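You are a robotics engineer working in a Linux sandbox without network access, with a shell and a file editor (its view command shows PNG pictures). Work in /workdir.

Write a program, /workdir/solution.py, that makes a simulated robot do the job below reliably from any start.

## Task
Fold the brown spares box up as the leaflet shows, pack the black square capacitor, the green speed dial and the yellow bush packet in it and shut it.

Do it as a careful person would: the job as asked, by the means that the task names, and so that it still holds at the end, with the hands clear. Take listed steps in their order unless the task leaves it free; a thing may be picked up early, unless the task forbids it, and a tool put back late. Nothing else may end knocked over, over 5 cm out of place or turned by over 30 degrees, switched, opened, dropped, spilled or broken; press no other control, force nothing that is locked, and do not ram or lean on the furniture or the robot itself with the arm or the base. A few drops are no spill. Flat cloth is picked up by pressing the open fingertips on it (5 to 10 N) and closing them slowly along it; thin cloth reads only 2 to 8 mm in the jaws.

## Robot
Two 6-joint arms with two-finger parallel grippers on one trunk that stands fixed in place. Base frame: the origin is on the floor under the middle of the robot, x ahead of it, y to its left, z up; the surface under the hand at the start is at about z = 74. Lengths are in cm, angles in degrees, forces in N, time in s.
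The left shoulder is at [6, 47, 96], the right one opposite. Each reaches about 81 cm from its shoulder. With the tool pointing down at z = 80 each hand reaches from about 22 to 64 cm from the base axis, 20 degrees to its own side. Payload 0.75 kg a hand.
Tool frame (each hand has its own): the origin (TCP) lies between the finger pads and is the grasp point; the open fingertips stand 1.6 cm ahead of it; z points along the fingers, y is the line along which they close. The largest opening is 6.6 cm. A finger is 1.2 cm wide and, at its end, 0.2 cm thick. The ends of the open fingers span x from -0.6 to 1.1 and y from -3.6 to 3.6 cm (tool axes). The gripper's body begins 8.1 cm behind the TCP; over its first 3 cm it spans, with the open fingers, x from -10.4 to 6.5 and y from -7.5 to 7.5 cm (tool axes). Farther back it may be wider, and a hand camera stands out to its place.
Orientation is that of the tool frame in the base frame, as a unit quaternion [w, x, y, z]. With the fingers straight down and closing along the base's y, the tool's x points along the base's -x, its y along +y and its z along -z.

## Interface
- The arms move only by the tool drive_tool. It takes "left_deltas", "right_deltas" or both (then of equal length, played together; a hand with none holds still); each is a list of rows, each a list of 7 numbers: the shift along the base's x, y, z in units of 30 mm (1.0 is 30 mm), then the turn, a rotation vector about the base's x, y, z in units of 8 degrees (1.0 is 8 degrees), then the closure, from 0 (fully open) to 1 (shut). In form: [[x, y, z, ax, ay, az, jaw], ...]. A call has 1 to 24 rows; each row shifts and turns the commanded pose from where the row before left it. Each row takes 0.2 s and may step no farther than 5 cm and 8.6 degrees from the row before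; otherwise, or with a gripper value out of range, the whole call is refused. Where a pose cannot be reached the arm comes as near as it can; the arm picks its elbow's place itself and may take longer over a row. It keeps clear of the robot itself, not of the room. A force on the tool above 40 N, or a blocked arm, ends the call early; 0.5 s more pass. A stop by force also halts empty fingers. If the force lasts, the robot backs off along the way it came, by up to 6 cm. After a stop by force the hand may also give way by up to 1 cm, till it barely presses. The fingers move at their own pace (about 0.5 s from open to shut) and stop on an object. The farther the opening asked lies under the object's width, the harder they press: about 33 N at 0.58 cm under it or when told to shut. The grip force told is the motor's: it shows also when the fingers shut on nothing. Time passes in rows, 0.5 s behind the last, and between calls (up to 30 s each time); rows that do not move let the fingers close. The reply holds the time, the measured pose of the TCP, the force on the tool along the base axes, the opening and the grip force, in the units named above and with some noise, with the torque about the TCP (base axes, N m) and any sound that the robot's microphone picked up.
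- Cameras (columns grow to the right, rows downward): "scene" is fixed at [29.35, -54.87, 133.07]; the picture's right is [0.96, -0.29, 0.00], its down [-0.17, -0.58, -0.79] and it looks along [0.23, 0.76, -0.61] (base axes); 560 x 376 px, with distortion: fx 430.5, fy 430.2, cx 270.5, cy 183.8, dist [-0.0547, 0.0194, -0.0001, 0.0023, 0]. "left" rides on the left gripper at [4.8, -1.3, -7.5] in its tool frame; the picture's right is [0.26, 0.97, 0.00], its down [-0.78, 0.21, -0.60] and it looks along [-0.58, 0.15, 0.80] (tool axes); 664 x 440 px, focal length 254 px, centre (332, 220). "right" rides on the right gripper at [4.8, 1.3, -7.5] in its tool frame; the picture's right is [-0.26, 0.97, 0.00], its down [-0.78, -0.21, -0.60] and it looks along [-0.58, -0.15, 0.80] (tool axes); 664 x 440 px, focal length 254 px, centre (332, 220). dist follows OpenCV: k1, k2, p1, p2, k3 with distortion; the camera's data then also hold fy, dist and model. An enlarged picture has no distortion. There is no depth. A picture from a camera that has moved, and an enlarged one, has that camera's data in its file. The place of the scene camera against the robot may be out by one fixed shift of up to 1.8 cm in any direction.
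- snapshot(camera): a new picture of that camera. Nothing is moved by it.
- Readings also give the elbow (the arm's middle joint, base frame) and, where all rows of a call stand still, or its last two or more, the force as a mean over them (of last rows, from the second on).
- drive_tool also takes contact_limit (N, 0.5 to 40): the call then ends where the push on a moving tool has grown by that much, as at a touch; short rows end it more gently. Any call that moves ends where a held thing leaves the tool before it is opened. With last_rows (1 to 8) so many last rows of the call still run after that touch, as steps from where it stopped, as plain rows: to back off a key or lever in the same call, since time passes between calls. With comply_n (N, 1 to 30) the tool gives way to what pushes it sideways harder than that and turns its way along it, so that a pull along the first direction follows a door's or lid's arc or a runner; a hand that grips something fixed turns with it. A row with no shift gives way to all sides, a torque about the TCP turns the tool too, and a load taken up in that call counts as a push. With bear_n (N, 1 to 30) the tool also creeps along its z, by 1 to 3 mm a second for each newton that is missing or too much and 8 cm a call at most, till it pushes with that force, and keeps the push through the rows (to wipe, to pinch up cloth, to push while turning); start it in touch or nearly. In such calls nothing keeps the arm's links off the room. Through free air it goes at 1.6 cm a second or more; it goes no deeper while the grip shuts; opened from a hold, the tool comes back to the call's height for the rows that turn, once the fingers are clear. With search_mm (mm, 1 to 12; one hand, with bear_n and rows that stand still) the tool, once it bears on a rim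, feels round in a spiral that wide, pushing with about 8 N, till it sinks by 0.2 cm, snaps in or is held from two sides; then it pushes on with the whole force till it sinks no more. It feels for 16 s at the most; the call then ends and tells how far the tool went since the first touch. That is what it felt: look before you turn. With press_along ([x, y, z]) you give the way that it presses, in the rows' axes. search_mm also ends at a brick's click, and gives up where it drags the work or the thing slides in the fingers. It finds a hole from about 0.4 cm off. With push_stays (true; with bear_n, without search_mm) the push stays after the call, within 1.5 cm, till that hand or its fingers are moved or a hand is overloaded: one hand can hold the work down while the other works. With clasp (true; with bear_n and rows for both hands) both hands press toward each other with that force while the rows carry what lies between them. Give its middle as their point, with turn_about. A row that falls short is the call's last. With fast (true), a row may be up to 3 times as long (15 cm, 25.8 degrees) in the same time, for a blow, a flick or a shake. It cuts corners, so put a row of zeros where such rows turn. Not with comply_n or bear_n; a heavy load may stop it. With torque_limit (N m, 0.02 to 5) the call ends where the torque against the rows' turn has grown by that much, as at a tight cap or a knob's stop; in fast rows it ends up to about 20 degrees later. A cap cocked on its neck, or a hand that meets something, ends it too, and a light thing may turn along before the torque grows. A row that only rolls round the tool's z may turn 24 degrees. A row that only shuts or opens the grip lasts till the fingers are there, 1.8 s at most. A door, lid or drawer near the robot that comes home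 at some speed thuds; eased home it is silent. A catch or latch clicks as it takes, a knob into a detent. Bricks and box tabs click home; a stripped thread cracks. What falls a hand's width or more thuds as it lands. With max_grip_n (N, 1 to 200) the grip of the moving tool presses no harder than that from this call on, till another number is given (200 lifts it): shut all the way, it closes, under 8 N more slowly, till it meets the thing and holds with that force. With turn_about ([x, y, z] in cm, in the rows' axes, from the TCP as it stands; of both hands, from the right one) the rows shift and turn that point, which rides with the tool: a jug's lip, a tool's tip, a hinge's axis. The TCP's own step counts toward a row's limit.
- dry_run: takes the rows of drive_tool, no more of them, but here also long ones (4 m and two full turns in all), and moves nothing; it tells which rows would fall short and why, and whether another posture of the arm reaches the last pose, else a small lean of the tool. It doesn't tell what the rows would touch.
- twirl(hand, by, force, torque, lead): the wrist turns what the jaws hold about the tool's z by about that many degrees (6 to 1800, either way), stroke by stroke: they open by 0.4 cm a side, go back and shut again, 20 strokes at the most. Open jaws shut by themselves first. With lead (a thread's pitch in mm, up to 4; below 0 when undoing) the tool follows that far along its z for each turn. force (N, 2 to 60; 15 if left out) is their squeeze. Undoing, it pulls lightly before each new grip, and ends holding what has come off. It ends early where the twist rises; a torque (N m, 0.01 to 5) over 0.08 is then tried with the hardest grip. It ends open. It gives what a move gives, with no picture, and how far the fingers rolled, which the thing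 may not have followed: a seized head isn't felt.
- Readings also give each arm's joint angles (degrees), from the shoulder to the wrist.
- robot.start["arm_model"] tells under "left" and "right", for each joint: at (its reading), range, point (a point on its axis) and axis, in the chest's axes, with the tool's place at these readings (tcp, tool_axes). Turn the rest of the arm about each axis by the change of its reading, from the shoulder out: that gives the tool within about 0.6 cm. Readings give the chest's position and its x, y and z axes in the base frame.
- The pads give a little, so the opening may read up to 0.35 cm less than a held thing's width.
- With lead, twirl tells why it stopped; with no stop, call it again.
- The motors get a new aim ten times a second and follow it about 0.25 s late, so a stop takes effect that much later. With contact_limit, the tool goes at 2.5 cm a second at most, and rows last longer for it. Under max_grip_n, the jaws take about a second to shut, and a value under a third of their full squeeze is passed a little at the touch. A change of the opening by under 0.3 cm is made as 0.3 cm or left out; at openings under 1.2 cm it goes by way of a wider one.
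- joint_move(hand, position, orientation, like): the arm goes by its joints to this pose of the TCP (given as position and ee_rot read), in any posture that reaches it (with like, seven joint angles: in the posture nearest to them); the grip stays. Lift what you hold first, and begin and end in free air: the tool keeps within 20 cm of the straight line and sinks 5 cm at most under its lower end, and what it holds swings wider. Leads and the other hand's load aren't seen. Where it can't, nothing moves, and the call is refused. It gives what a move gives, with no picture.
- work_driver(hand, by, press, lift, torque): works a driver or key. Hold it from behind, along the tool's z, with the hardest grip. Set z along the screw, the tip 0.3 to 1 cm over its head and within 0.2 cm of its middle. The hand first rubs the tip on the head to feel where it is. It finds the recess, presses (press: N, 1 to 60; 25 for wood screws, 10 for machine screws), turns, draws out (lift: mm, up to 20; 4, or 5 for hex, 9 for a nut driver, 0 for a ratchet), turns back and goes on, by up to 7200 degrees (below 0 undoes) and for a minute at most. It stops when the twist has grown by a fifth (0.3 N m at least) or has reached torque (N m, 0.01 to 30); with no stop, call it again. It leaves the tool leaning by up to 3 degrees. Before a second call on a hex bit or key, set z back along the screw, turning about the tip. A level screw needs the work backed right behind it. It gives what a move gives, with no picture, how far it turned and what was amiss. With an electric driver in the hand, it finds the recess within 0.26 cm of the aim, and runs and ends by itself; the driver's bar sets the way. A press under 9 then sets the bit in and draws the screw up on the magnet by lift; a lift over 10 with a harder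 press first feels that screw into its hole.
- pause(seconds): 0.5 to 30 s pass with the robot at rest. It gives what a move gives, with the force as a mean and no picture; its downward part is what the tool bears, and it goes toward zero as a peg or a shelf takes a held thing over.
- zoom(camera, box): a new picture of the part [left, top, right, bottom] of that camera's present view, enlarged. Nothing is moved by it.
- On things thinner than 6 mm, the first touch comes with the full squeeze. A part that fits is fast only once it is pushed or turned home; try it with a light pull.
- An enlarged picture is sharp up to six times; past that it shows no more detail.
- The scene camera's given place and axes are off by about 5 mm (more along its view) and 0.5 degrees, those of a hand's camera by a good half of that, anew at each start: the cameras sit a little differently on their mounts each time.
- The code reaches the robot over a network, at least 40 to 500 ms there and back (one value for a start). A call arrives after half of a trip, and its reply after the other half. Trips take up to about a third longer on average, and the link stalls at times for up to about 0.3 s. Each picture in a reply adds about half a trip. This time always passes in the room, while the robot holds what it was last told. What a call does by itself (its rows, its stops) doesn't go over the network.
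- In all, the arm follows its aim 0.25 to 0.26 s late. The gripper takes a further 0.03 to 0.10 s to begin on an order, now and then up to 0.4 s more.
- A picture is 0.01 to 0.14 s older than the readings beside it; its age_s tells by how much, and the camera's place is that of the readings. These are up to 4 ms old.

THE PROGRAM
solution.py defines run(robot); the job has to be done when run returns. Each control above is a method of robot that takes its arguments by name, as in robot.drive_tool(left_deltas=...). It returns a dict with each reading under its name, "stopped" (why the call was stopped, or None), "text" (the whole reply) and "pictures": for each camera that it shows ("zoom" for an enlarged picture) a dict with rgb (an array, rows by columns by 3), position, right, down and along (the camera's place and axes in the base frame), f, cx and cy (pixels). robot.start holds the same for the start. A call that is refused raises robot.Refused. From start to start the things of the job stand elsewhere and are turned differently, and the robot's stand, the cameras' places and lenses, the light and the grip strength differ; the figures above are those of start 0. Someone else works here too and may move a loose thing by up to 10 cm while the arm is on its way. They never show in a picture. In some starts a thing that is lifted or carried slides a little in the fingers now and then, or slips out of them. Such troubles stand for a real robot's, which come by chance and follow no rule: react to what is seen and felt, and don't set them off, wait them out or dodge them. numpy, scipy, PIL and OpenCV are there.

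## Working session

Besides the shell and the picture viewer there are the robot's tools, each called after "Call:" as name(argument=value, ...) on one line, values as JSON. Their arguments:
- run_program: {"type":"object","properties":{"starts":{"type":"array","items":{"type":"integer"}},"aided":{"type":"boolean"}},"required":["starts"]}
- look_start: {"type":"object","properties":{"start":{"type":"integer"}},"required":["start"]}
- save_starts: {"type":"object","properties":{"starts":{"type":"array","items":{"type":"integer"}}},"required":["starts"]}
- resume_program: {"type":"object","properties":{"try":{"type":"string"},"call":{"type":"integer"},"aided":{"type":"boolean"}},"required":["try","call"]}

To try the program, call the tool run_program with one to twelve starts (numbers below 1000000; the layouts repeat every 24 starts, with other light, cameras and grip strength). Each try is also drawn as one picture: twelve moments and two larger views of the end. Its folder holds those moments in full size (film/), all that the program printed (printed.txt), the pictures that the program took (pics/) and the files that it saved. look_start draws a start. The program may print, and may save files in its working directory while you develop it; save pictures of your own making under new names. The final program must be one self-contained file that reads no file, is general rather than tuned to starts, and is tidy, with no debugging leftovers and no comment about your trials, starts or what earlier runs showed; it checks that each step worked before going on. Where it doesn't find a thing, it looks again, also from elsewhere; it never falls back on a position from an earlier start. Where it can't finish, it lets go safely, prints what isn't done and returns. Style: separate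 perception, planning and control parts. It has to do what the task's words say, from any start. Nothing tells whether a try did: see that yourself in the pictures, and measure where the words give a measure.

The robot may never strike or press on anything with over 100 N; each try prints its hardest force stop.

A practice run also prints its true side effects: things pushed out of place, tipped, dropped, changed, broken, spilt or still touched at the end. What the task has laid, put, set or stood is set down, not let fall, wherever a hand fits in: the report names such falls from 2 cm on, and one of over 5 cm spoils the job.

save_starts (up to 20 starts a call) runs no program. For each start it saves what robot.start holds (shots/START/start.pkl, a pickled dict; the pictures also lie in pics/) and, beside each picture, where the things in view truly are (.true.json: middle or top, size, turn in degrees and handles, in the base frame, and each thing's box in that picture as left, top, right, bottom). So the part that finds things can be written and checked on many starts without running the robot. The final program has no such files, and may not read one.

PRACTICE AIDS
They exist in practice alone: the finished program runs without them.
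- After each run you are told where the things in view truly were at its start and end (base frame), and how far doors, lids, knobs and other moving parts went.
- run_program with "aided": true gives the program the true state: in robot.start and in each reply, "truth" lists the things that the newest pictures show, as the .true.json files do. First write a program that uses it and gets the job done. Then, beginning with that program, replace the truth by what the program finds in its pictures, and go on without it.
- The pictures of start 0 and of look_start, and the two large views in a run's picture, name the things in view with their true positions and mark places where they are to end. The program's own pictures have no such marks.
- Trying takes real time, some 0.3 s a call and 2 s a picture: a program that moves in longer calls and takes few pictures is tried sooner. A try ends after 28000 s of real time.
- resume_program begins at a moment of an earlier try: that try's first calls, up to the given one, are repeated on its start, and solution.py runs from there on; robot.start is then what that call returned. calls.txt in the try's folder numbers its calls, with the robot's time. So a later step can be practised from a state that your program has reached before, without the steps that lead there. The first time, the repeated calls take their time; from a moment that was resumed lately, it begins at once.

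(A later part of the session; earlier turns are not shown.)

```bash
cd /workdir; cat dev/geom.py dev/ctl.py
```

```text
import numpy as np
from scipy.spatial.transform import Rotation

# ---------------------------------------------------------------- geometry

X, Y, UP = np.eye(3)
ZERO = np.zeros(3)
TABLE_Z = 74.0


def vec(*values):
    return np.array(values, float)


def unit(v):
    return np.asarray(v, float) / np.linalg.norm(v)


def rotation(rotvec):
    return Rotation.from_rotvec(rotvec).as_matrix()


def rotvec(matrix):
    return Rotation.from_matrix(matrix).as_rotvec()


def turn(axis, degrees):
    return rotation(unit(axis) * np.radians(degrees))


def frame(z, y):
    """The axes whose z is given and whose y is as near as can be to the given one."""
    z = unit(z)
    y = unit(np.asarray(y, float) - z * (z @ y))
    return np.column_stack([np.cross(y, z), y, z])


def sind(degrees):
    return np.sin(np.radians(degrees))


def cosd(degrees):
    return np.cos(np.radians(degrees))


def wrap(degrees):
    return (degrees + 180) % 360 - 180


# ---------------------------------------------------------------- the box
# Box frame: origin on the table under the middle of the base, y toward the lid, z up.

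CARD = 0.3
HALF = 8.15
WALL = 5.3
EAR_Y = 7.82
WING_X = 7.7
FLAP_Y = 28.76


def _strip(x0, y0, x1, y1):
    return [(-x0, y0), (x0, y0), (x1, y1), (-x1, y1)]


def _panels():
    """name: (parent, a point of its crease, the crease's axis, outline when flat)"""
    inner = [(7.84, -14.14), (7.5, -18.95), (6.2, -18.95), (6.1, -19.25), (3.0, -19.25), (2.9, -18.95)]
    panels = {
        'base': (None, (0, 0), X, _strip(HALF, -HALF, HALF, HALF)),
        'front': ('base', (0, -HALF), -X, _strip(8.28, -HALF, 8.28, -13.47)),
        'top': ('front', (0, -13.47), -X, _strip(7.84, -13.47, 7.84, -14.14)),
        'inner': ('top', (0, -14.14), -X, inner + [(-x, y) for x, y in inner[::-1]]),
        'back': ('base', (0, HALF), X, _strip(HALF, HALF, HALF, 13.46)),
        'lid': ('back', (0, 13.46), X, _strip(WING_X, 13.46, WING_X, FLAP_Y)),
        'flap': ('lid', (0, FLAP_Y), X, _strip(7.2, FLAP_Y, 6.05, 33.25)),
    }
    ear = [(8.44, EAR_Y), (13.21, EAR_Y), (13.21, 11.6), (12.2, 13.7), (8.44, 13.7)]
    wing = [(7.7, 14.2), (8.45, 14.3), (9.35, 14.8), (10.3, 15.85), (11.05, 17.15), (12.1, 18.95),
            (12.15, 26.4), (7.7, 27.95)]
    for end, s in (('near', -1), ('far', 1)):
        side = [(s * HALF, -EAR_Y), (s * 13.4, -EAR_Y), (s * 13.4, EAR_Y), (s * HALF, EAR_Y)]
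        panels[end + ' side'] = ('base', (s * HALF, 0), -s * Y, side)
        panels[end + ' front ear'] = (end + ' side', (0, -EAR_Y), -X, [(s * x, -y) for x, y in ear])
        panels[end + ' back ear'] = (end + ' side', (0, EAR_Y), X, [(s * x, y) for x, y in ear])
        panels[end + ' wing'] = ('lid', (s * WING_X, 0), -s * Y, [(s * x, y) for x, y in wing])
    return panels


PANELS = _panels()


def panel_poses(angles):
    """For each panel the turn and shift that take it from the flat blank to where these creases put it."""
    poses = {}
    for name, (parent, point, axis, _) in PANELS.items():
        if parent is None:
            poses[name] = (np.eye(3), ZERO)
            continue
        pivot = vec(*point, CARD / 2)
        own = turn(axis, angles.get(name, 0.0))
        R, t = poses[parent]
        poses[name] = (R @ own, R @ (pivot - own @ pivot) + t)
    return poses


# ---------------------------------------------------------------- the arms

SHOULDER = {'left': vec(6, 47, 96), 'right': vec(6, -47, 96)}
JOINT_SIGN = {'left': vec(-1, 1, 1, -1, 1, -1), 'right': np.ones(6)}
JOINT_LOW = vec(-175, -104, 2, -175, -105, -175)
JOINT_HIGH = vec(175, 70, 178, 175, 126, 175)
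UPPER_ARM, FOREARM, HAND = vec(6, 0, 30), 30.0, 20.0


def _about_z(a):
    c, s = np.cos(a), np.sin(a)
    return np.array([[c, -s, 0], [s, c, 0], [0, 0, 1]])


def _about_y(a):
    c, s = np.cos(a), np.sin(a)
    return np.array([[c, 0, s], [0, 1, 0], [-s, 0, c]])


def chain(side, joints):
    """Tool position and axes, and the axis and a point of each joint."""
    q = np.radians(joints) * JOINT_SIGN[side]
    shoulder = SHOULDER[side]
    R1 = _about_z(q[0])
    R2 = R1 @ _about_y(q[1])
    R3 = R2 @ _about_y(q[2])
    R4 = R3 @ _about_z(q[3])
    R5 = R4 @ _about_y(q[4])
    R6 = R5 @ _about_z(q[5])
    elbow = shoulder + R2 @ UPPER_ARM
    wrist = elbow + R3[:, 2] * FOREARM
    axes = np.array([UP, R1[:, 1], R1[:, 1], R3[:, 2], R4[:, 1], R5[:, 2]]) * JOINT_SIGN[side][:, None]
    return wrist + R6[:, 2] * HAND, R6, axes, np.array([shoulder, shoulder, elbow, wrist, wrist, wrist])


def forward(side, joints):
    return chain(side, joints)[:2]


def jacobian(side, joints, point=ZERO):
    p, R, axes, pivots = chain(side, joints)
    return np.vstack([np.cross(axes, p + R @ point - pivots).T, axes.T])


def inverse(side, p, R):
    """Joint angles for a tool pose, elbow up; None where it is out of reach."""
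    w = p - R[:, 2] * HAND - SHOULDER[side]
    upper, offset = np.linalg.norm(UPPER_ARM), np.arctan2(UPPER_ARM[0], UPPER_ARM[2])
    c = (w @ w - upper ** 2 - FOREARM ** 2) / (2 * upper * FOREARM)
    if abs(c) > 1:
        return None
    bend, waist = np.arccos(c), np.arctan2(w[1], w[0])
    lift = np.arctan2(np.hypot(w[0], w[1]), w[2]) - np.arctan2(FOREARM * np.sin(bend), upper + FOREARM * c)
    M = (_about_z(waist) @ _about_y(lift + bend)).T @ R
    q = [waist, lift - offset, bend + offset, np.arctan2(M[1, 2], M[0, 2]), np.arccos(np.clip(M[2, 2], -1, 1)),
         np.arctan2(M[2, 1], -M[2, 0])]
    return np.degrees(q) * JOINT_SIGN[side]
import re
from dataclasses import dataclass, replace
from geom import *

# ---------------------------------------------------------------- control

OPEN = 6.6
JOINT_PLAY = vec(0.15, 0.6, 0.4, 0.12, 0.2, 0.12)      # degrees by which friction holds each joint back
JOINT_STIFFNESS = vec(70, 265, 280, 25, 100, 20)       # N m per radian


class Trouble(Exception):
    """A step could not be carried out."""


@dataclass
class Step:
    """Where the working fingertip is to go; what is left out stays as it is."""
    point: np.ndarray = None
    axes: np.ndarray = None
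    width: float = None
    push: np.ndarray = None
    rows: int = 1


def fingertip(finger, width):
    """The tip of one pad (finger 1 or -1), or the point between the two (0), in the tool frame."""
    return vec(0.25, finger * width / 2, 1.6)


class Arm:
    """One soft arm. Its command leads the pose aimed at by the joints' play and by the push that is wanted."""

    def __init__(self, side, reply):
        self.side = side
        self.finger = 0
        self.read(reply)
        self.width = min(OPEN, self.opening)
        self.travel = np.zeros(6)
        self.restart()

    def read(self, reply):
        side = self.side
        w, x, y, z = reply[side + '_ee_rot']
        self.position = vec(*reply[side + '_position'])
        self.axes = Rotation.from_quat([x, y, z, w]).as_matrix()
        self.force = vec(*reply[side + '_wrist_force'])
        self.opening = reply[side + '_width']
        q = np.delete(vec(*reply[side + '_joint angles']), 2)
        weights = vec(1, 1, 1, 5, 5, 5)
        for _ in range(2):
            p, R = forward(side, q)
            J = jacobian(side, q) * weights[:, None]
            error = np.r_[self.position - p, rotvec(self.axes @ R.T)] * weights
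            q = q + np.degrees(np.linalg.solve(J.T @ J + 0.5 * np.eye(6), J.T @ error))
        self.joints = q

    @property
    def offset(self):
        return fingertip(self.finger, self.width)

    @property
    def tip(self):
        return self.position + self.axes @ self.offset

    @property
    def target(self):
        p, R = forward(self.side, self.aim)
        return p + R @ self.offset, R

    def restart(self):
        """After a stop the robot's command is the measured pose."""
        self.aim, self.command = self.joints.copy(), self.joints.copy()
        self.lead, self.travel, self.push = np.zeros(6), np.zeros(6), ZERO

    def resync(self):
        """In free air the command is the measured pose plus the play of each joint's last way."""
        lead = np.clip(self.command - self.joints, -JOINT_PLAY, JOINT_PLAY)
        self.lead = np.where(np.abs(self.travel) > 0.6, np.sign(self.travel) * JOINT_PLAY, lead)
        self.aim, self.command, self.push = self.joints.copy(), self.joints + self.lead, ZERO

    def solve(self, point, axes, offset):
        q = inverse(self.side, point - axes @ offset, axes)
        if q is None or (q < JOINT_LOW).any() or (q > JOINT_HIGH).any():
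            raise Trouble(f'the {self.side} hand cannot reach {np.round(point, 1)}')
        return q

    def row(self, shift=ZERO, spin=ZERO):
        return [*map(float, shift / 3), *map(float, spin / 8), float(np.clip(1 - self.width / OPEN, 0, 1))]

    def rows_to_joints(self, q):
        change = q - self.aim
        self.lead = np.clip(self.lead + 25 * change, -JOINT_PLAY, JOINT_PLAY)
        self.travel = np.where(self.travel * change > 0, self.travel + change, change)
        torque = jacobian(self.side, q, self.offset)[:3].T @ self.push / 100
        p0, R0 = forward(self.side, self.command)
        self.aim, self.command = q, q + self.lead + np.degrees(torque / JOINT_STIFFNESS)
        p1, R1 = forward(self.side, self.command)
        shift, spin = p1 - p0, np.degrees(rotvec(R1 @ R0.T))
        count = int(max(1, np.ceil(np.linalg.norm(shift) / 4.9), np.ceil(np.linalg.norm(spin) / 8.5)))
        return [self.row(shift / count, spin / count)] * count

    def rows_along(self, steps, pace):
        """Rows that take the working tip through these steps in straight lines, at most pace cm a row."""
        rows = []
        self.travel = np.zeros(6)
        for step in steps:
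            (p0, R0), width0, push0 = self.target, self.width, self.push
            p1 = p0 if step.point is None else step.point
            spin = ZERO if step.axes is None else rotvec(step.axes @ R0.T)
            width1 = width0 if step.width is None else step.width
            push1 = push0 if step.push is None else step.push
            count = int(max(step.rows, np.ceil(np.linalg.norm(p1 - p0) / pace), np.ceil(np.linalg.norm(spin) / 0.12)))
            for share in np.arange(1, count + 1) / count:
                self.width, self.push = width0 + (width1 - width0) * share, push0 + (push1 - push0) * share
                q = self.solve(p0 + (p1 - p0) * share, rotation(spin * share) @ R0, self.offset)
                rows += self.rows_to_joints(q)
        return rows

    def rows_swinging(self, goal):
        """Rows that go by the joints, so that no wrist joint runs into its stop."""
        start, rows = self.aim, []
        self.travel, self.push = np.zeros(6), ZERO
        poses = [forward(self.side, start + (goal - start) * share) for share in np.linspace(0, 1, 9)]
        need = max(max(np.linalg.norm(b[0] - a[0]) / 4.0, np.degrees(np.linalg.norm(rotvec(b[1] @ a[1].T))) / 8.0)
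                   for a, b in zip(poses, poses[1:]))
        count = int(np.ceil(8 * need)) + 1
        for share in np.arange(1, count + 1) / count:
            rows += self.rows_to_joints(start + (goal - start) * share)
        return rows


class Hands:
    """Drives the two arms."""

    def __init__(self, robot):
        self.robot = robot
        self.reply = robot.start
        self.arms = {side: Arm(side, robot.start) for side in SHOULDER}
        self.left, self.right = self.arms['left'], self.arms['right']

    def other(self, arm):
        return self.right if arm is self.left else self.left

    @property
    def overloaded(self):
        return bool(self.reply['stopped']) and 'held thing' not in self.reply['stopped']

    def play(self, rows, **options):
        """Plays the rows of one or both arms. False if a touch or a force ended them early."""
        count = max(map(len, rows.values()))
        rows = {arm: own + [arm.row()] * (count - len(own)) for arm, own in rows.items()}
        for first in range(0, count, 24):
            deltas = {arm.side + '_deltas': own[first:first + 24] for arm, own in rows.items()}
            self.reply = self.robot.drive_tool(**deltas, **options)
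            for arm in self.arms.values():
                arm.read(self.reply)
            hindered = any(float(cm) > 1.5 or float(degrees) > 8 for cm, degrees in
                           re.findall(r'short by ([\d.]+) cm and ([\d.]+) degrees', self.reply['text']))
            if self.reply['stopped'] or hindered:
                for arm in rows:
                    arm.restart()
                if hindered:
                    raise Trouble('an arm fell short of its goal')
                return False
        return True

    def move(self, arm, *steps, pace=2.5, **options):
        return self.play({arm: arm.rows_along(steps, pace)}, **options)

    def follow(self, arm, steps, pace):
        """Goes through the steps one by one, and makes up for the height by which friction leaves the tip off."""
        bias = 0.0
        for step in steps:
            if not self.move(arm, replace(step, point=step.point + UP * bias), pace=pace) and self.overloaded:
                raise Trouble(f'the {arm.side} hand met something hard')
            bias = np.clip(bias + 0.8 * (step.point[2] - arm.tip[2]), -1.5, 1.5)

    def settle(self, arm, point, axes=None, tolerance=0.12, pace=2.5):
        """In free air: goes to the point and corrects by the readings."""
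        axes = arm.target[1] if axes is None else axes
        for _ in range(3):
            if not self.move(arm, Step(point, axes, push=ZERO), pace=pace):
                raise Trouble(f'the {arm.side} hand met something')
            arm.resync()
            if np.linalg.norm(arm.tip - point) < tolerance:
                break

    def swing(self, goals):
        """In free air: takes each arm by its joints to (point, axes, finger, width)."""
        rows = {}
        for arm, (point, axes, finger, width) in goals.items():
            goal = arm.solve(point, axes, fingertip(finger, width))
            arm.finger, arm.width = finger, width
            rows[arm] = arm.rows_swinging(goal)
        if not self.play(rows):
            raise Trouble('a hand met something on its way')
        for arm in goals:
            arm.resync()

    def bearing(self, rows, newtons, **options):
        """Plays rows while the robot itself keeps each of these tools pressing straight down."""
        return self.play(rows, bear_n=newtons, press_along=[0, 0, -1], **options)

    def land(self, arm, newtons):
        """Lets the fingertip sink from just above a surface till it rests there."""
        for _ in range(5):
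            before = arm.tip[2]
            self.bearing({arm: [arm.row()] * 6}, newtons)
            if before - arm.tip[2] < 0.08:
                break
        arm.aim = arm.joints.copy()

    def back_off(self, shifts):
        """Leaves contacts in which the robot has shifted the command, and finds the command again."""
        before = {arm: arm.joints for arm in shifts}
        self.play({arm: arm.rows_along([Step(arm.tip, push=ZERO, rows=2), Step(arm.tip + shift)], 1.5)
                   for arm, shift in shifts.items()})
        for arm in shifts:
            arm.travel, arm.command = arm.joints - before[arm], arm.joints + arm.lead
            arm.resync()
```

```bash
cd /workdir; cat dev/plan.py dev/job.py
```

```text
from itertools import product
from scipy.spatial.distance import cdist
from ctl import *

# ---------------------------------------------------------------- planning

PLATFORM_X, PLATFORM_Z = 19.5, 85.0      # the robot's own body, with the room that it wants


class Box:
    """Where the box lies and how far each crease is folded."""

    def __init__(self, x, y, yaw, angles=None):
        self.origin, self.yaw, self.axes = vec(x, y, TABLE_Z), yaw, turn(UP, yaw)
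        self.angles = dict.fromkeys(PANELS, 0.0) | (angles or {})

    def at(self, x, y, z=0.0):
        return self.origin + self.axes @ vec(x, y, z)

    def local(self, point):
        return self.axes.T @ (point - self.origin)

    def rims(self, without=()):
        """Points along the edges of all that stands up from the table."""
        points = [vec(0, 0, -50)[None]]
        for name, (R, t) in panel_poses(self.angles).items():
            corners = np.array([R @ vec(x, y, CARD / 2) + t for x, y in PANELS[name][3]])
            if name not in without and corners[:, 2].max() > 1.0:
                points += [np.linspace(a, b, int(np.linalg.norm(b - a)) + 2)
                           for a, b in zip(corners, np.roll(corners, -1, 0))]
        return np.vstack(points) @ self.axes.T + self.origin


def lean(tilt, heading, roll=0.0):
    """Tool axes with the fingers tilted from the vertical toward a heading."""
    out = vec(cosd(heading), sind(heading), 0)
    return frame(out * sind(tilt) - UP * cosd(tilt), np.cross(UP, out)) @ turn(UP, roll)


def pad_axes(inward, tilt, skew, finger, twist=0.0):
    """Tool axes with that finger's pad facing inward, and upward by tilt.

    The tool leans sideways by skew; twist brings the lower corner of the fingertip to the fore."""
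    across = np.cross(UP, inward)
    normal = inward * cosd(tilt) + UP * sind(tilt) + across * np.sign(skew) * np.tan(np.radians(twist))
    down = inward * sind(tilt) - UP * cosd(tilt)
    return frame(down * cosd(skew) + across * sind(skew), -finger * normal)


def gripper_balls(side, width):
    """The gripper, but for its fingertips, as balls (x, y, z, radius) in the tool frame."""
    balls = [(0.1, s * (width / 2 + 0.7 * r), z, r) for s in (1, -1) for z, r in ((-4, 1.2), (-7, 1.8))]
    balls += [(-0.3, y, -9.8, 2.2) for y in (-5.5, -2.75, 0, 2.75, 5.5)]
    balls += [(0, 0, z, 3.5) for z in (-13, -16.5, -20)]
    balls += [(-8, 0, -11.7, 2.9), (-4.5, 0, -12.5, 2.3), (4.8, -1.3 if side == 'left' else 1.3, -8.3, 2.0)]
    return np.array(balls)


class Stance:
    """One way to take a fingertip through some steps, and how much room the arm has on it.

    ease is the scarcest of its margins, as a share of what is wanted."""

    def __init__(self, side, finger, steps, rims):
        self.side, self.finger, self.steps, self.axes = side, finger, steps, steps[0].axes
        margins, balls = [], []
        for step in steps[:-1:max(1, len(steps) // 4)] + steps[-1:]:
            position = step.point - step.axes @ fingertip(finger, step.width)
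            q = inverse(side, position, step.axes)
            if q is None:
                self.ease = -np.inf
                return
            elbow, wrist = chain(side, q)[3][2:4]
            own = gripper_balls(side, step.width)
            own[:, :3] = own[:, :3] @ step.axes.T + position
            balls += [own, np.c_[np.linspace(wrist, elbow, 7)[1:], np.full(6, 3.2)]]
            margins += [(60.3 - np.linalg.norm(wrist - SHOULDER[side])) / 2.5, (JOINT_HIGH[1] - q[1]) / 8,
                        (175 - np.abs(q[[3, 5]]).max()) / 15, q[4] / 15]
        self.balls = np.vstack(balls)
        centres, radii = self.balls[:, :3], self.balls[:, 3]
        beyond = np.maximum(centres[:, [0, 2]] - (PLATFORM_X, PLATFORM_Z), 0)
        margins += [(np.linalg.norm(beyond, axis=1) - radii).min() + 0.5,
                    (centres[:, 2] - radii - TABLE_Z).min() / 2.5,
                    (cdist(centres, rims).min(1) - radii).min() / 2]
        self.margins = margins
        self.ease = min(margins)

    def gap(self, other):
        return (cdist(self.balls[:, :3], other.balls[:, :3]) - self.balls[:, 3:] - other.balls[:, 3]).min()


def pressing_stances(side, points, rims):
    """Ways to press with the shut fingers on these points."""
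    reach = points[0] - SHOULDER[side]
    heading = np.degrees(np.arctan2(reach[1], reach[0]))
    return [Stance(side, 0, [Step(p, lean(tilt, heading + aside, roll), 0.0) for p in points], rims)
            for tilt, aside, roll in product((15, 23, 30, 37, 45), (0, -20, 20, -40, 40), (0, -45, 45, -90, 90, -140, 140))]


def best_pair(firsts, seconds):
    """The two stances, one for each arm, that leave most room; earlier ones win where there is plenty."""
    usable = [[s for s in stances if s.ease > 0] for stances in (firsts, seconds)]
    pairs = [(min(a.ease, b.ease, (a.gap(b) - 1.5) / 3, 1.3), a, b) for a, b in product(*usable)]
    if not pairs:
        raise Trouble('the arms cannot get at it there')
    return max(pairs, key=lambda pair: pair[0])
from dbg import *

PARK = {'left': (vec(34, 30, 100), lean(10, -35)), 'right': (vec(34, -16, 100), lean(10, 45))}
ASIDE = {'left': vec(0, 9, 7), 'right': vec(0, -9, 7)}
OTHER = {'left': 'right', 'right': 'left'}

@dataclass
class Fold:
    """A panel that is lifted off the table and folded over. Places are in the box frame."""
    name: str
    inward: np.ndarray
    width: float
    pry_at: tuple
    crease_at: tuple
    hold_at: tuple
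    worker: str
    tilts: tuple
    limit: float

FOLDS = {f.name: f for f in (
    Fold('far side', -X, 5.25, (HALF, -2), (HALF, 5), ((-5, -5), (-5, -2), (-3, -3)), 'left', (12,), 139),
    Fold('near side', X, 5.25, (-HALF, -2), (-HALF, 5), ((5, -5), (5, -2), (5, 0), (3, -3)), 'left', (10,), 137),
    Fold('inner', Y, 5.15, (0, -13.8), (0, -13.8), ((0, 4), (0, 2)), 'right', (20,), 60),
    Fold('far wing', -X, 4.42, (WING_X, 20), (WING_X, 24), ((-5.5, 16.5),), 'left', (12,), 170),
    Fold('near wing', X, 4.42, (-WING_X, 20), (-WING_X, 23), ((2, 16.5),), 'left', (10, 20), 170),
    Fold('flap', -Y, 4.49, (-1, FLAP_Y), (3, FLAP_Y), ((-3, 16.5),), 'left', (25,), 170),
)}
SKEWS = (0, 12, -12, 24, -24)

def arc_point(box, fold, at, angle):
    """Where the pad's tip is when it holds the panel at this angle."""
    hinge, inward = box.at(*at, CARD / 2), box.axes @ fold.inward
    out = -inward * cosd(angle) + UP * sind(angle)
    if angle <= 90:
        return hinge + out * fold.width - UP * min(1.3, fold.width * sind(angle)) - inward * 0.15
    return hinge + out * (fold.width - 1.3) + (-inward * sind(angle) - UP * cosd(angle)) * 0.25

def plan_fold(box, fold):
    inward = box.axes @ fold.inward
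    path = [arc_point(box, fold, fold.pry_at, 0) - inward * 1.2, arc_point(box, fold, fold.pry_at, 70),
            arc_point(box, fold, fold.crease_at, 30) - inward * 1.5, arc_point(box, fold, fold.crease_at, fold.limit)]
    rims = box.rims([n for n in PANELS if fold.name in (n, PANELS[n][0])])
    workers = [Stance(fold.worker, finger, [Step(p, pad_axes(inward, tilt, skew, finger, 15), OPEN) for p in path], rims)
               for tilt, skew, finger in product(fold.tilts, SKEWS[1:], (1, -1))]
    return best_pair(workers, [st for p in fold.hold_at for st in pressing_stances(OTHER[fold.worker], [box.at(*p, CARD)], box.rims())])

def ear_point(box, name, angle, lever=4.4):
    """Where a fingertip is when it holds the ear at this angle from outside."""
    s, e = (1 if 'far' in name else -1), (1 if 'back' in name else -1)
    wall = box.angles[PANELS[name][0]]
    hinge = vec(s * (HALF + 1.6 * cosd(wall)), e * EAR_Y, 1.7)
    flat, inward = Y * e, vec(-s * sind(wall), 0, cosd(wall))
    along, outside = flat * cosd(angle) + inward * sind(angle), flat * sind(angle) - inward * cosd(angle)
    x, y, _ = hinge + along * lever + outside * (0.15 + 0.7 * abs(sind(angle)))
    return box.at(x, y, np.interp(angle, (60, 150), (2.3, 1.7)))

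def plan_ear(box, name):
    s = 1 if 'far' in name else -1
    side, e = ('left', 1) if 'back' in name else ('right', -1)
    rims, inward = box.rims([name]), -s * box.axes @ X
    path = [ear_point(box, name, -40, 5.5), ear_point(box, name, 90), ear_point(box, name, 130)]
    workers = [Stance(side, finger, [Step(p, pad_axes(inward, 10, skew * s * e, finger), 3.5) for p in path], rims)
               for skew, finger in product((20, 28, 12), (1, -1))]
    holders = [st for x, y in ((2, 3), (2, 11), (4, -3)) for st in pressing_stances(OTHER[side], [box.at(-s * x, -e * y, CARD)], rims)]
    return best_pair(workers, holders)

def pull_point(box, angle, tilt):
    """Where the fingertips are when they pinch the inner wall and the front wall stands at this angle."""
    along = lambda a: vec(0, -cosd(a), sind(a))
    strip = (angle + 90 - tilt) / 2
    return box.at(*(vec(0, -HALF, CARD / 2) + WALL * along(angle) + 0.67 * along(strip) + np.interp(angle, (0, 25), (3.0, 2.1)) * along(90 - tilt)))

# The leading fingertip's way: y from the foot of the front wall, z, the tool's tilt, the opening.
RAISE = ((-8.0, 6.5, 30, 0), (-5.0, 6.5, 30, 0), (-3.0, 6.9, 30, 0), (-1.0, 7.2, 30, 2), (0.4, 7.2, 30, 4), (1.2, 7.2, 30, 4.5))
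ROLL = ((1.9, 7.1, 30, 4.5), (2.5, 6.9, 30, 5.0), (2.9, 6.4, 28, 5.3), (3.1, 5.8, 23, 5.0), (3.2, 5.0, 19, 4.6), (3.2, 4.0, 14, 4.2), (3.2, 3.0, 9, 3.9), (3.0, 2.0, 4, 3.6),
        (2.7, 1.4, 0, 3.2))

def plan_roll(box):
    rims = box.rims(['front', 'top', 'inner'])
    inward = box.axes @ Y
    holders = [st for y in (2, 4) for st in pressing_stances('left', [box.at(0, y, CARD)], rims)]
    pressers = [Stance('left', 0, [Step(box.at(x, -HALF - 0.4, 5.6), lean(tilt, box.yaw - 90 + aside, roll), 0.0)], rims)
                for tilt, aside, x, roll in product((50, 55, 45), (0, 15, 30, 45, -15), (6, -6), (0, 180))]
    plans = []
    for x, skew, finger in product((0, 2, -2), SKEWS, (1, -1)):
        steps = [Step(box.at(x, y - HALF, z), pad_axes(inward, tilt, skew, -finger), width) for y, z, tilt, width in RAISE + ROLL]
        worker = Stance('right', finger, steps, rims)
        if worker.ease > 0:
            clamp = Stance('right', finger, [Step(box.at(x, 0.8 - HALF, 1.5), steps[-1].axes, 0.9)], rims)
            (a, _, holder), (b, _, presser) = best_pair([worker], holders), best_pair([clamp], pressers)
            plans.append((min(a, b), worker, holder, presser))
    return max(plans, key=lambda plan: plan[0])

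def plan_pull(box):
    rims = box.rims(['front', 'top', 'inner'])
    inward, fold = box.axes @ Y, FOLDS['inner']
    angle = box.angles['inner']
    workers = []
    for skew, finger in product(SKEWS, (1, -1)):
        axes = lambda tilt: pad_axes(inward, tilt, skew, finger)
        steps = [Step(arc_point(box, fold, (0, -14.1), angle) - inward * 1.8, axes(15), OPEN)]
        steps += [Step(pull_point(box, a, tilt), axes(tilt), 0.0) for a, tilt in zip(range(0, 101, 10), np.linspace(15, 0, 11))]
        workers.append(Stance('right', finger, steps, rims))
    return best_pair(workers, [st for y in (-2, 0) for st in pressing_stances('left', [box.at(0, y, CARD)], rims)])

class Job:
    N = 12
    def __init__(s, robot, prev=None):
        s.robot = robot; s.hands = LogHands(robot); s.eyes = TruthEyes(robot, prev); s.look()
        s.left, s.right = s.hands.left, s.hands.right

    def look(s, cams=('scene',)):
        s.eyes.take(s.hands.reply); s.box = s.hands.box = s.eyes.look(cams); log('LOOK', s.hands.reply['time'], s.box)

    def park(s, *arms):
        s.hands.swing({a: (*PARK[a.side], 0, OPEN) for a in arms or (s.left, s.right)})

    def approach(s, stance, point, width):
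        h = s.hands; arm = h.arms[stance.side]
        above = vec(*point[:2], max(TABLE_Z + 9, point[2] + 3))
        h.swing({arm: (above + ASIDE[arm.side], stance.axes, stance.finger, width)})
        h.move(arm, Step(above), Step(point + UP * 1.0), pace=3)
        h.settle(arm, point, tolerance=0.2)
        return arm

    def alight(s, stance, point):
        h = s.hands
        arm = s.approach(stance, point + UP * 0.9, stance.steps[0].width)
        h.move(arm, Step(point + UP * 0.3, rows=3))
        h.land(arm, 3)
        return arm

    def hold(s, stance, brace=ZERO, newtons=23):
        h = s.hands; arm = s.alight(stance, stance.steps[0].point)
        h.move(arm, Step(push=-UP * newtons * 0.7, rows=3))
        h.bearing({arm: arm.rows_along([Step(push=arm.push + brace, rows=6)], 1)}, newtons, push_stays=True); h.show(arm, 'hold')
        return arm

    def withdraw(s, *arms):
        above = {a: vec(*a.tip[:2], max(a.tip[2], TABLE_Z + 9)) for a in arms}
        s.hands.play({a: a.rows_along([Step(p), Step(p + ASIDE[a.side])], 3) for a, p in above.items()})

    def lift(s, *arms):
        s.hands.back_off({a: UP * 4 for a in arms})
        s.withdraw(*arms)

    def finish(s, holder):
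        s.withdraw(s.hands.other(holder)); s.lift(holder); s.park(); s.look(('scene', 'left', 'right'))

    def shift_box(s, x, y, yaw):
        h, box = s.hands, s.box
        spots = {s.right: (0, -2 if box.angles['inner'] > 5 else -11.5, CARD), s.left: (0, 19, CARD)}
        goal = Box(x, y, box.yaw + np.clip(yaw - box.yaw, -28, 28), box.angles)
        options = [pressing_stances(arm.side, [box.at(*p), goal.at(*p)], box.rims()) for arm, p in spots.items()]
        sc, *stances = best_pair(*[[o for o in op if o.ease > 1.0][:12] or op for op in options]); log('shift', round(sc, 2), *map(desc, stances))
        for stance in stances:
            s.alight(stance, stance.steps[0].point)
        N = 14
        h.bearing({a: a.rows_along([Step(push=-UP * N * 0.6, rows=6)], 1) for a in spots}, N)
        ends = {arm: goal.at(*box.local(arm.tip)) for arm in spots}
        for _ in range(4):
            lag = {a: (end - a.tip) * vec(1, 1, 0) for a, end in ends.items()}
            most = max(map(np.linalg.norm, lag.values()))
            if most < 0.6: break
            h.bearing({a: a.rows_along([Step(a.target[0] + v * 0.1, push=(0.5 * v / most - 0.6 * UP) * N, rows=4), Step(a.target[0] + v, rows=int(most / 0.4) + 2)], 1) for a, v in lag.items()}, N)
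        h.bearing({a: a.rows_along([Step(push=-UP * N * 0.6, rows=3)], 1) for a in spots}, N)
        s.lift(*spots)

    def place(s, x, y, yaw=0):
        for _ in range(4):
            if np.linalg.norm(s.box.origin[:2] - (x, y)) < 1.3 and abs(s.box.yaw - yaw) < 4: return
            s.shift_box(x, y, yaw); s.park(); s.look()

    def pry(s, fold, stance, N=None):
        h, box = s.hands, s.box; N = N or s.N
        hinge, inward = box.at(*fold.pry_at), box.axes @ fold.inward
        arm = s.alight(stance, hinge - inward * (fold.width + 1.2))
        for i in range(6):
            before = arm.tip
            h.bearing({arm: arm.rows_along([Step(arm.target[0] + inward * 0.7, rows=3)], 1)}, 2)
            if i and (arm.tip - before) @ inward < 0.25: break
        h.show(arm, 'edge%d' % i)
        for i in range(3):
            missing = N + 2 + arm.force @ inward
            if missing < 2: break
            h.bearing({arm: arm.rows_along([Step(push=arm.push + inward * missing * 0.8, rows=4)], 1)}, 2)
        h.show(arm, 'load%d' % i)
        floor, o, angle = arm.tip[2], [], 0
        for k in range(12):
            out = -inward * cosd(angle) + UP * sind(angle)
            ahead = inward * sind(angle + 5) + UP * cosd(angle + 5)
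            before = arm.tip
            h.play({arm: arm.rows_along([Step(arm.target[0] + ahead * 0.7, rows=4)], 1)}, bear_n=N, press_along=list(map(float, -out)))
            angle = np.degrees(np.arcsin(np.clip((arm.tip[2] - floor) / fold.width, 0, 1)))
            o.append(f"{angle:.0f}/{(arm.tip - before) @ -out:.1f}/{arm.force @ out:.0f}")
            if angle > 45 or (arm.tip - before) @ -out > 1.2: break
        log(*o); h.show(arm, 'top')
        h.back_off({arm: -inward * 4 + UP})

    def crease(s, fold, stance, dwell):
        h, box = s.hands, s.box; arm = h.arms[stance.side]
        inward = box.axes @ fold.inward
        tip = lambda a: arc_point(box, fold, fold.crease_at, a)
        angle = np.clip(box.angles[fold.name], 28, 75)
        start = tip(angle) - inward * 1.5
        if arm.tip[2] > TABLE_Z + 12: s.approach(stance, start, OPEN)
        else:
            h.move(arm, Step(vec(*arm.tip[:2], TABLE_Z + 7)), Step(vec(*start[:2], TABLE_Z + 7)))
            h.settle(arm, start)
        def step(a):
            return Step(tip(a), push=(inward * sind(a) + UP * cosd(a)) * np.interp(a, (angle, 170), (1, 8)))
        h.move(arm, *[step(a) for a in np.arange(angle + 5, fold.limit, 7)], step(fold.limit), pace=0.7); h.show(arm, 'arc')
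        for t in range(0, dwell, 30): log(tstr(s.robot.pause(seconds=min(30, dwell - t))))
        h.move(arm, *[step(a) for a in np.arange(fold.limit - 10, 85, -10)], Step(tip(80) - inward * 1.5, push=ZERO), pace=1)
        h.back_off({arm: UP * 4}); s.eyes.seed(fold.name, 0.62 * fold.limit); s.eyes.take(h.reply)

    def fold(s, name, dwell=0):
        fold = FOLDS[name]
        sc, worker, holder = plan_fold(s.box, fold); log(name, round(sc, 2), desc(worker), desc(holder))
        arm = s.hold(holder, -6 * s.box.axes @ fold.inward)
        s.look()
        for _ in range(3):
            if s.box.angles[name] < (8 if name == 'inner' else 18):
                s.pry(fold, worker); s.look(('scene', worker.side))
        if s.box.angles[name] > 18 and name != 'inner':
            dwell is None or s.crease(fold, worker, dwell)
        s.finish(arm)

    def ear(s, name, reach=130, dwell=0, nudge=False):
        h, box = s.hands, s.box
        sc, worker, holder = plan_ear(s.box, name); log(name, round(sc, 2), desc(worker), desc(holder))
        held = s.hold(holder, newtons=14)
        at = lambda *a: ear_point(box, name, *a)
        arm = s.approach(worker, at(-40, 5.5), OPEN); s.robot.snapshot(camera=worker.side)
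        if reach:
            h.trace = []
            h.follow(arm, [Step(at(b), width=np.interp(b, (0, 50), (OPEN, 3.5))) for b in np.linspace(0, reach, reach // 17 + 1)], 0.6); log(*h.trace); h.trace = None
            if dwell: s.robot.pause(seconds=dwell)
            h.move(arm, *[Step(at(b)) for b in np.arange(reach - 15, 29, -15)], Step(at(20, 5)), pace=1); h.show(arm, 'back')
        if nudge:
            sx, sy = (1 if 'far' in name else -1), (1 if 'back' in name else -1)
            h.follow(arm, [Step(box.at(sx * x, sy * y, 4), width=0) for x, y in ((12, 12), (12, 6.5), (9.5, 6), (8.0, 6))], 1); h.show(arm, 'nudge')
            h.move(arm, Step(box.at(sx * 11.5, sy * 6, 4)), pace=0.6); h.show(arm, 'back')
        arm.resync(); s.eyes.take(h.reply)
        s.finish(held)

    def pull(s, dwell=10):
        h, box = s.hands, s.box; inward = box.axes @ Y
        sc, worker, holder = plan_pull(s.box); log('pull', round(sc, 2), desc(worker), desc(holder))
        held = s.hold(holder, newtons=22)
        steps = worker.steps; fold = FOLDS['inner']
        arm = s.approach(worker, steps[0].point, OPEN); s.robot.snapshot(camera='right')
        h.trace = []
        h.follow(arm, [Step(arc_point(box, fold, (0, -14.1), a)) for a in np.arange(box.angles['inner'] + 10, 65, 15)] + [Step(steps[1].point)], 0.6)
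        h.move(arm, Step(width=0.0, rows=10), Step(rows=3)); h.show(arm, 'pinched')
        h.follow(arm, steps[2:], 0.5); log(*h.trace); h.trace = None
        h.show(arm, 'pulled')
        s.robot.pause(seconds=dwell)
        h.move(arm, Step(width=2.0, rows=4), Step(arm.target[0] - inward * 3, width=OPEN), pace=0.6); h.show(arm, 'open')
        h.back_off({arm: UP * 4}); h.show(arm, 'off')
        s.eyes.take(h.reply)
        s.finish(held)

    def roll(s):
        h, box = s.hands, s.box; inward = box.axes @ Y
        sc, worker, holder, presser = plan_roll(s.box); log('roll', round(sc, 2), desc(worker), desc(holder), desc(presser), box.local(presser.steps[0].point))
        held = s.hold(holder, newtons=15)
        steps = worker.steps
        arm = s.approach(worker, steps[0].point, 0.0); fix = ZERO
        h.trace = []
        h.follow(arm, steps[1:len(RAISE)], 0.5); log(*h.trace); h.trace = None
        h.show(arm, 'raised')
        h.verbose = True
        h.follow(arm, [replace(st, point=st.point + fix) for st in steps[len(RAISE):]], 0.5); h.verbose = False
        h.show(arm, 'rolled')
        arm.finger = -arm.finger
        h.move(arm, Step(width=0.0, rows=8), Step(rows=4)); h.show(arm, 'squeeze')
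        return presser

    def lock(s, presser):
        h, box = s.hands, s.box
        h.move(s.right, Step(width=0.0, rows=5), max_grip_n=6); h.show(s.right, 'eased'); log(h.reply['right_grasp_force'])
        arm = s.left
        h.back_off({arm: UP * 7})
        point = presser.steps[0].point; away = -presser.axes[:, 2] * vec(1, 1, 0)
        h.move(arm, Step(box.at(0, 10, 11)))
        h.swing({arm: (point + away * 14 + UP * 6, presser.axes, 0, 0.0)})
        h.move(arm, Step(point + away * 3 + UP * 2.5), pace=2)
        h.settle(arm, point + UP * 1.2, tolerance=0.2)
        h.land(arm, 3); h.show(arm, 'landed')
        for N in (10, 16, 22, 27):
            h.bearing({arm: arm.rows_along([Step(push=-UP * N * 0.7, rows=8)], 1)}, N); h.show(arm, 'N%d' % N)
        h.back_off({arm: UP * 4}); h.show(arm, 'off')
        h.move(s.right, Step(width=3.0, rows=5), max_grip_n=200); h.show(s.right, 'open')
        h.move(arm, Step(arm.tip + away * 10 + UP * 3))
        h.back_off({s.right: UP * 7})
        s.withdraw(s.right); s.park(); s.look(('scene', 'left', 'right'))

    def clamp(s, x=0):
        h, box = s.hands, s.box; inward = box.axes @ Y
        stance = max((Stance('right', 0, [Step(box.at(x, -7.8, 1.0), pad_axes(inward, 0, skew, finger), 4.0)], box.rims(['front', 'top', 'inner', 'near front ear', 'far front ear']))
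                      for skew, finger in product((0, 12, -12, 24, -24), (1, -1))), key=lambda st: min(st.ease, 1.2))
        log('clamp', desc(stance))
        arm = s.approach(stance, stance.steps[0].point, 4.0)
        h.move(arm, Step(width=0.0, rows=8), Step(push=-UP * 3, rows=3)); h.show(arm, 'clamped')
        return arm

    def close(s):
        h, box = s.hands, s.box; inward = box.axes @ Y
        best = lambda stances: max(stances, key=lambda st: min(st.ease, 1.2))
        stance = best(Stance('right', 0, [Step(box.at(-6.9, -3.7, 5.5), lean(tilt, box.yaw + heading, roll), 0.0)], box.rims())
                      for tilt, heading, roll in product((55, 60), (45, 30), (180, 0)))
        held = s.hold(stance, newtons=18); s.look(); box = s.box
        polar = lambda y, z, r, a: box.at(0, y + r * cosd(a), z + r * sind(a))
        tilt = lambda a: a * 0.6
        grip = lambda a: polar(HALF, 0.15, 20.6 + min(a, 10) * 0.04, a) + (UP * cosd(tilt(a)) - inward * sind(tilt(a))) * 1.5
        stance = best(Stance('left', 0, [Step(grip(a), pad_axes(inward, tilt(a), skew, finger), 0.0) for a in range(0, 61, 10)], box.rims(['flap']))
                      for skew, finger in product((0, 12, -12), (1, -1)))
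        log('lift', desc(stance))
        arm = s.approach(stance, stance.steps[0].point, 4.0); s.look(('scene', 'left', 'right'))
        h.move(arm, Step(width=0.0, rows=8), Step(rows=3)); h.show(arm, 'pinched')
        h.verbose = True
        h.follow(arm, stance.steps[1:], 0.8); h.verbose = False
        s.robot.pause(seconds=6)
        h.move(arm, *stance.steps[-2:2:-1], Step(width=4.0, rows=5), pace=0.8); h.show(arm, 'open')
        h.back_off({arm: -arm.axes[:, 2] * 5}); s.look(('scene', 'left')); box = s.box
        edge = lambda a, run: polar(HALF, 0.15, 20.5, a) - (inward * cosd(64) + UP * sind(64)) * run + inward * 0.6
        face = lambda r, a: polar(HALF, 5.47, r, 90 + a) + (inward * cosd(a) + UP * sind(a)) * 0.5
        path = [edge(22, 4.5) + inward * 4] + [edge(a, np.interp(a, (22, 70), (4.5, 3.5))) for a in range(22, 71, 12)] + \
               [polar(HALF, 0.15, 12, 77), polar(HALF, 0.15, 9, 88), face(6, 10), face(9, 22)] + [face(11.7, a) for a in (35, 47, 58, 68, 76, 84, 90)]
        stance = best(Stance('left', 0, [Step(p, lean(tilt, box.yaw - 90 + aside, roll), 0.0) for p, tilt in zip(path, [48] * 11 + [46, 43, 40, 38, 36, 35])], box.rims(PANELS))
                      for aside, roll in product((0, 15, 30), (180, 0)))
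        log('sweep', desc(stance))
        steps = stance.steps
        h.move(arm, Step(arm.tip + inward * 10 + UP * 2))
        h.swing({arm: (steps[0].point + UP * 9 + inward * 3, stance.axes, 0, 0.0)})
        h.settle(arm, steps[0].point, tolerance=0.3)
        h.verbose = True
        h.follow(arm, steps[1:12], 1.0)
        h.back_off({held: UP * 0.7 - held.axes[:, 2] * 5}); h.move(held, Step(held.tip - inward * 8 + UP * 3))
        s.look(('scene', 'right')); box = s.box
        stance = best(Stance('right', 0, [Step(box.at(0, y, 7.8), lean(tilt, box.yaw + heading, roll), 0.0) for y in (-12, -6)], box.rims(PANELS))
                      for tilt, heading, roll in product((45, 40, 35), (75, 60, 45), (180, 0)))
        log('tuck', desc(stance))
        h.swing({held: (box.at(0, -14, 12), stance.axes, 0, 0.0)})
        h.settle(held, box.at(0, -12, 7.8))
        h.follow(arm, steps[12:14], 0.7)
        s.look(('scene', 'right')); box = s.box
        h.follow(held, [Step(box.at(0, y, 7.8)) for y in (-9.5, -8.5, -7.5, -6.8, -6.2)], 0.5)
        h.follow(arm, steps[14:15], 0.5)
        h.move(held, Step(held.tip - inward * 5 + UP))
        h.follow(arm, steps[15:], 0.7)
        h.land(arm, 5); h.land(arm, 12)
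        h.back_off({arm: UP * 1.5}); h.move(arm, Step(arm.tip + UP * 3))
        h.verbose = False
        s.robot.snapshot(camera='right')
```

```bash
cd /workdir; cat dev/dbg.py dev/L dev/C dev/mont.py dev/vis0.py
```

```text
from plan import *
import lib0
from lib0 import log,tstr
NAME={'left side':'near side','right side':'far side','left front ear':'near front ear','right front ear':'far front ear','left back ear':'near back ear','right back ear':'far back ear','front wall':'front','wall top':'top','inner wall':'inner','back wall':'back','lid':'lid','lid flap':'flap','left lid wing':'near wing','right lid wing':'far wing'}
def _repr(s): return f"box({s.origin[0]:.1f},{s.origin[1]:.1f},{s.yaw:.0f}) "+' '.join(f"{''.join(w[0] for w in k.split()) if ' ' in k else k}={v:.0f}" for k,v in s.angles.items() if abs(v)>1)
Box.__repr__=_repr
def desc(st):
    z=st.axes[:,2]; return f"{st.side[0]} tilt{np.degrees(np.arccos(-z[2])):.0f} az{np.degrees(np.arctan2(z[1],z[0])):.0f} x{st.axes[:,0].round(1)} f{st.finger} ease{st.ease:.1f}@{int(np.argmin(st.margins))-len(st.margins)}"
import pickle,os,glob
class TruthEyes:
    def __init__(s,robot,prev=None):
        s.robot=robot; s.T={}; s.H={}; s.known={}
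        if prev and os.path.exists(f'/workdir/runs/{prev}/T.pkl'):
            s.H={t:v for t,v in pickle.load(open(f'/workdir/runs/{prev}/T.pkl','rb')).items() if t<=robot.start['time']+0.01}
            s.T=dict(s.H[max(s.H)])
        s.take(robot.start)
    def seed(s,name,angle): s.T['brown spares box '+{v:k for k,v in NAME.items()}[name]]={'now':angle}
    def take(s,r):
        s.T.update({t['name']:t for t in r.get('truth',[])})
        if 'time' in r: s.H[r['time']]=dict(s.T); pickle.dump(s.H,open('T.pkl','wb'))
    def look(s,cams=('scene',)):
        for c in cams: s.take(s.robot.snapshot(camera=c))
        return s.box()
    def box(s):
        b=s.T['brown spares box']
        return Box(*b['centre'][:2],b['yaw'],{NAME[n[17:]]:t['now'] for n,t in s.T.items() if n[17:] in NAME})
class LogHands(Hands):
    verbose=False; box=None; trace=None
    def play(s,rows,**o):
        try: ok=super().play(rows,**o)
        finally:
            ex=[l for l in s.reply['text'].split('\n') if not l.startswith(('left_','right_','time','chest','truth','stops so','left j','right j'))]
            if ex and not('contact_limit' in o and 'limit at 40' not in ex[0]): log('TXT',s.reply['time'],[e[:200] for e in ex])
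        if s.trace is not None:
            a=list(rows)[0]; s.trace.append('(%.1f,%.1f)['%tuple(s.box.local(a.tip)[1:])+s.changes()+']')
        if s.verbose:
            for a in rows: s.show(a)
        return ok
    def show(s,a,tag=''):
        b=s.box; log(tag,a.side[0],s.reply['time'],b.local(a.tip).round(2),'F',(b.axes.T@a.force).round(0),'w%.1f'%a.opening,'|',s.changes())
    last={}
    def changes(s):
        w=tstr(s.reply).replace(', ',',').split(); now=dict(x.split('=') for x in w if '=' in x); pose=' '.join(x for x in w if '=' not in x)
        o=[f'{k}={v}' for k,v in now.items() if s.last.get(k)!=v]+([pose.replace(',74.1]',']').replace(',74.2]',']').replace(' t0','')] if pose!=s.last.get('pose') else [])
        s.last.update(now,pose=pose); return ' '.join(o)
#!/bin/bash
# L [n] : logs of the last n runs
cd /workdir; for d in $(ls -d runs/*|tail -${1:-1}); do echo "## $d"; cut -c1-${2:-220} $d/log.txt; grep -A12 Traceback $d/printed.txt | tail -4; done
#!/bin/bash
# C run time : calls near that time
grep -n "" /workdir/runs/$1/calls.txt | awk -v t=$2 '{l=$0; if (match(l,/[0-9.]+ s/)) {v=substr(l,RSTART,RLENGTH-2)+0; if (v>t-2 && v<t+2) print substr(l,index(l,":")+1)}}'
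import sys
from PIL import Image, ImageDraw
def mont(files,cols,out='/workdir/dev/m.png',w=None,crop=None):
    ims=[Image.open(f).convert('RGB') for f in files]
    if crop: ims=[i.crop(crop) for i in ims]
    w=w or ims[0].size[0]; h=int(ims[0].size[1]*w/ims[0].size[0])
    o=Image.new('RGB',(w*cols,h*((len(ims)+cols-1)//cols)))
    for k,i in enumerate(ims):
        i=i.resize((w,h),Image.LANCZOS); ImageDraw.Draw(i).text((3,3),files[k].split('/')[-1][:-4],fill=(255,255,0)); o.paste(i,((k%cols)*w,(k//cols)*h))
    o.save(out)
if __name__=='__main__':
    mont(sys.argv[3:],int(sys.argv[1]),w=int(sys.argv[2]))
import numpy as np, cv2, pickle, json
def proj(cam,P):
    P=np.asarray(P,float)-np.asarray(cam['position'])
    z=P@np.asarray(cam['along']); x=P@np.asarray(cam['right'])/z; y=P@np.asarray(cam['down'])/z
    if 'dist' in cam:
        k1,k2,p1,p2,k3=cam['dist']; r2=x*x+y*y; g=1+k1*r2+k2*r2*r2+k3*r2**3
        x,y=x*g+2*p1*x*y+p2*(r2+2*x*x),y*g+p1*(r2+2*y*y)+2*p2*x*y
    return np.stack([cam['cx']+cam['f']*x,cam['cy']+cam.get('fy',cam['f'])*y],-1)
def load(path):
    c=json.load(open(path+'.json')); c['rgb']=cv2.imread(path+'.png')[...,::-1].copy(); return c
def rect(cam,x0,x1,y0,y1,s,z=74):
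    X,Y=np.meshgrid(np.arange(x1,x0,-1/s),np.arange(y1,y0,-1/s),indexing='ij')
    uv=proj(cam,np.stack([X,Y,np.full_like(X,z)],-1)).astype(np.float32)
    return cv2.remap(cam['rgb'],uv[...,0],uv[...,1],cv2.INTER_CUBIC)
```

Call:
resume_program(try="067_start20", call=793, aided=true)

```text
start 20: the program ran to its end; ended at 1521 s after 73 calls; force stops 0; side effects: none; picture: runs/068_start20/film.png
truly, at the start (base frame, cm): brown spares box middle [32.2, 10.9, 74.1], turned -4.0 degrees; black square capacitor middle [59.7, 26.1, 74.9], turned -129.0 degrees; brown spares box inside top [32.2, 11.0, 74.3], turned -4.0 degrees; green speed dial middle [59.6, 6.0, 74.9], turned 142.0 degrees; yellow bush packet middle [53.8, 14.3, 74.9], turned 174.0 degrees; brown spares box inner wall middle [31.0, -5.8, 74.1], turned to -0.0 degrees (shut 90.0, open 0.0); brown spares box wall top middle [31.2, -2.9, 74.1], turned to -0.0 degrees (shut 90.0, open 0.0); brown spares box front wall middle [31.4, 0.1, 74.1], turned to -0.0 degrees (shut 90.0, open 0.0); brown spares box right front ear middle [42.2, -0.7, 74.1], turned to -0.0 degrees (shut 90.0, open 0.0); brown spares box left front ear middle [20.7, 1.0, 74.1], turned to -0.0 degrees (shut 90.0, open 0.0); brown spares box right side middle [43.0, 10.1, 74.1], turned to -0.0 degrees (shut 90.0, open 0.0); brown spares box right lid wing middle [43.6, 31.5, 74.1], turned to 0.0 degrees (shut 90.0, open 0.0); brown spares box lid middle [33.8, 31.9, 74.1], turned to 0.0 degrees (shut 90.0, open 0.0); small folded blue t-shirt middle [40.0, -32.0, 77.1], turned -89.0 degrees; brown spares box right back ear middle [43.8, 20.8, 74.1], turned to 0.0 degrees (shut 90.0, open 0.0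); brown spares box back wall middle [33.0, 21.7, 74.1], turned to -0.0 degrees (shut 90.0, open 0.0)
truly, at the end (base frame, cm): brown spares box middle [44.4, -5.0, 74.1], turned 4.0 degrees; black square capacitor middle [59.7, 26.1, 74.9], turned -129.0 degrees; green speed dial middle [59.6, 6.0, 74.9], turned 142.0 degrees; yellow bush packet middle [55.9, 12.8, 74.9], turned -157.0 degrees; brown spares box lid middle [44.4, -4.4, 79.1], turned to 94.3 degrees (shut 90.0, open 0.0); brown spares box wall top middle [44.9, -12.9, 79.5], turned to 78.6 degrees (shut 90.0, open 0.0); brown spares box front wall middle [44.9, -13.2, 76.8], turned to 89.6 degrees (shut 90.0, open 0.0); brown spares box inner wall middle [44.9, -12.5, 77.0], turned to 100.5 degrees (shut 90.0, open 0.0); brown spares box lid flap middle [44.8, -12.1, 76.6], turned to 85.6 degrees (shut 90.0, open 0.0); brown spares box right lid wing middle [51.9, -4.1, 77.1], turned to 93.0 degrees (shut 90.0, open 0.0); brown spares box left lid wing middle [36.7, -5.1, 77.1], turned to 89.9 degrees (shut 90.0, open 0.0); brown spares box back wall middle [43.9, 3.2, 76.8], turned to 88.1 degrees (shut 90.0, open 0.0); brown spares box right side middle [52.5, -4.5, 76.8], turned to 89.8 degrees (shut 90.0, open 0.0); brown spares box left side middle [36.3, -5.6, 76.8], turned to 90.6 degrees (shut 90.0, open 0.0); brown spares box right back ear middle [49.1, 2.9, 76.8], turned to 93.2 degrees (shut 90.0, open 0.0); brown spares box left back ear middle [38.7, 2.3, 76.8], turned to 93.3 degrees (shut 90.0, open 0.0)
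truly, parts that move: brown spares box inner wall turns from 90 (shut) to 0 (open) degrees: -0 at the start, -0 to 100.5 on the way, 100.5 at the end; brown spares box wall top turns from 90 (shut) to 0 (open) degrees: -0 at the start, -0 to 78.7 on the way, 78.6 at the end; brown spares box front wall turns from 90 (shut) to 0 (open) degrees: -0 at the start, -0 to 89.6 on the way, 89.6 at the end; brown spares box right front ear turns from 90 (shut) to 0 (open) degrees: -0 at the start, -0 to -0 on the way, -0 at the end; brown spares box left front ear turns from 90 (shut) to 0 (open) degrees: -0 at the start, -0 to -0 on the way, -0 at the end; brown spares box right side turns from 90 (shut) to 0 (open) degrees: -0 at the start, -0 to 89.8 on the way, 89.8 at the end; brown spares box right lid wing turns from 90 (shut) to 0 (open) degrees: 0 at the start, 0 to 172 on the way, 93 at the end; brown spares box lid turns from 90 (shut) to 0 (open) degrees: 0 at the start, -0.2 to 94.3 on the way, 94.3 at the end
```

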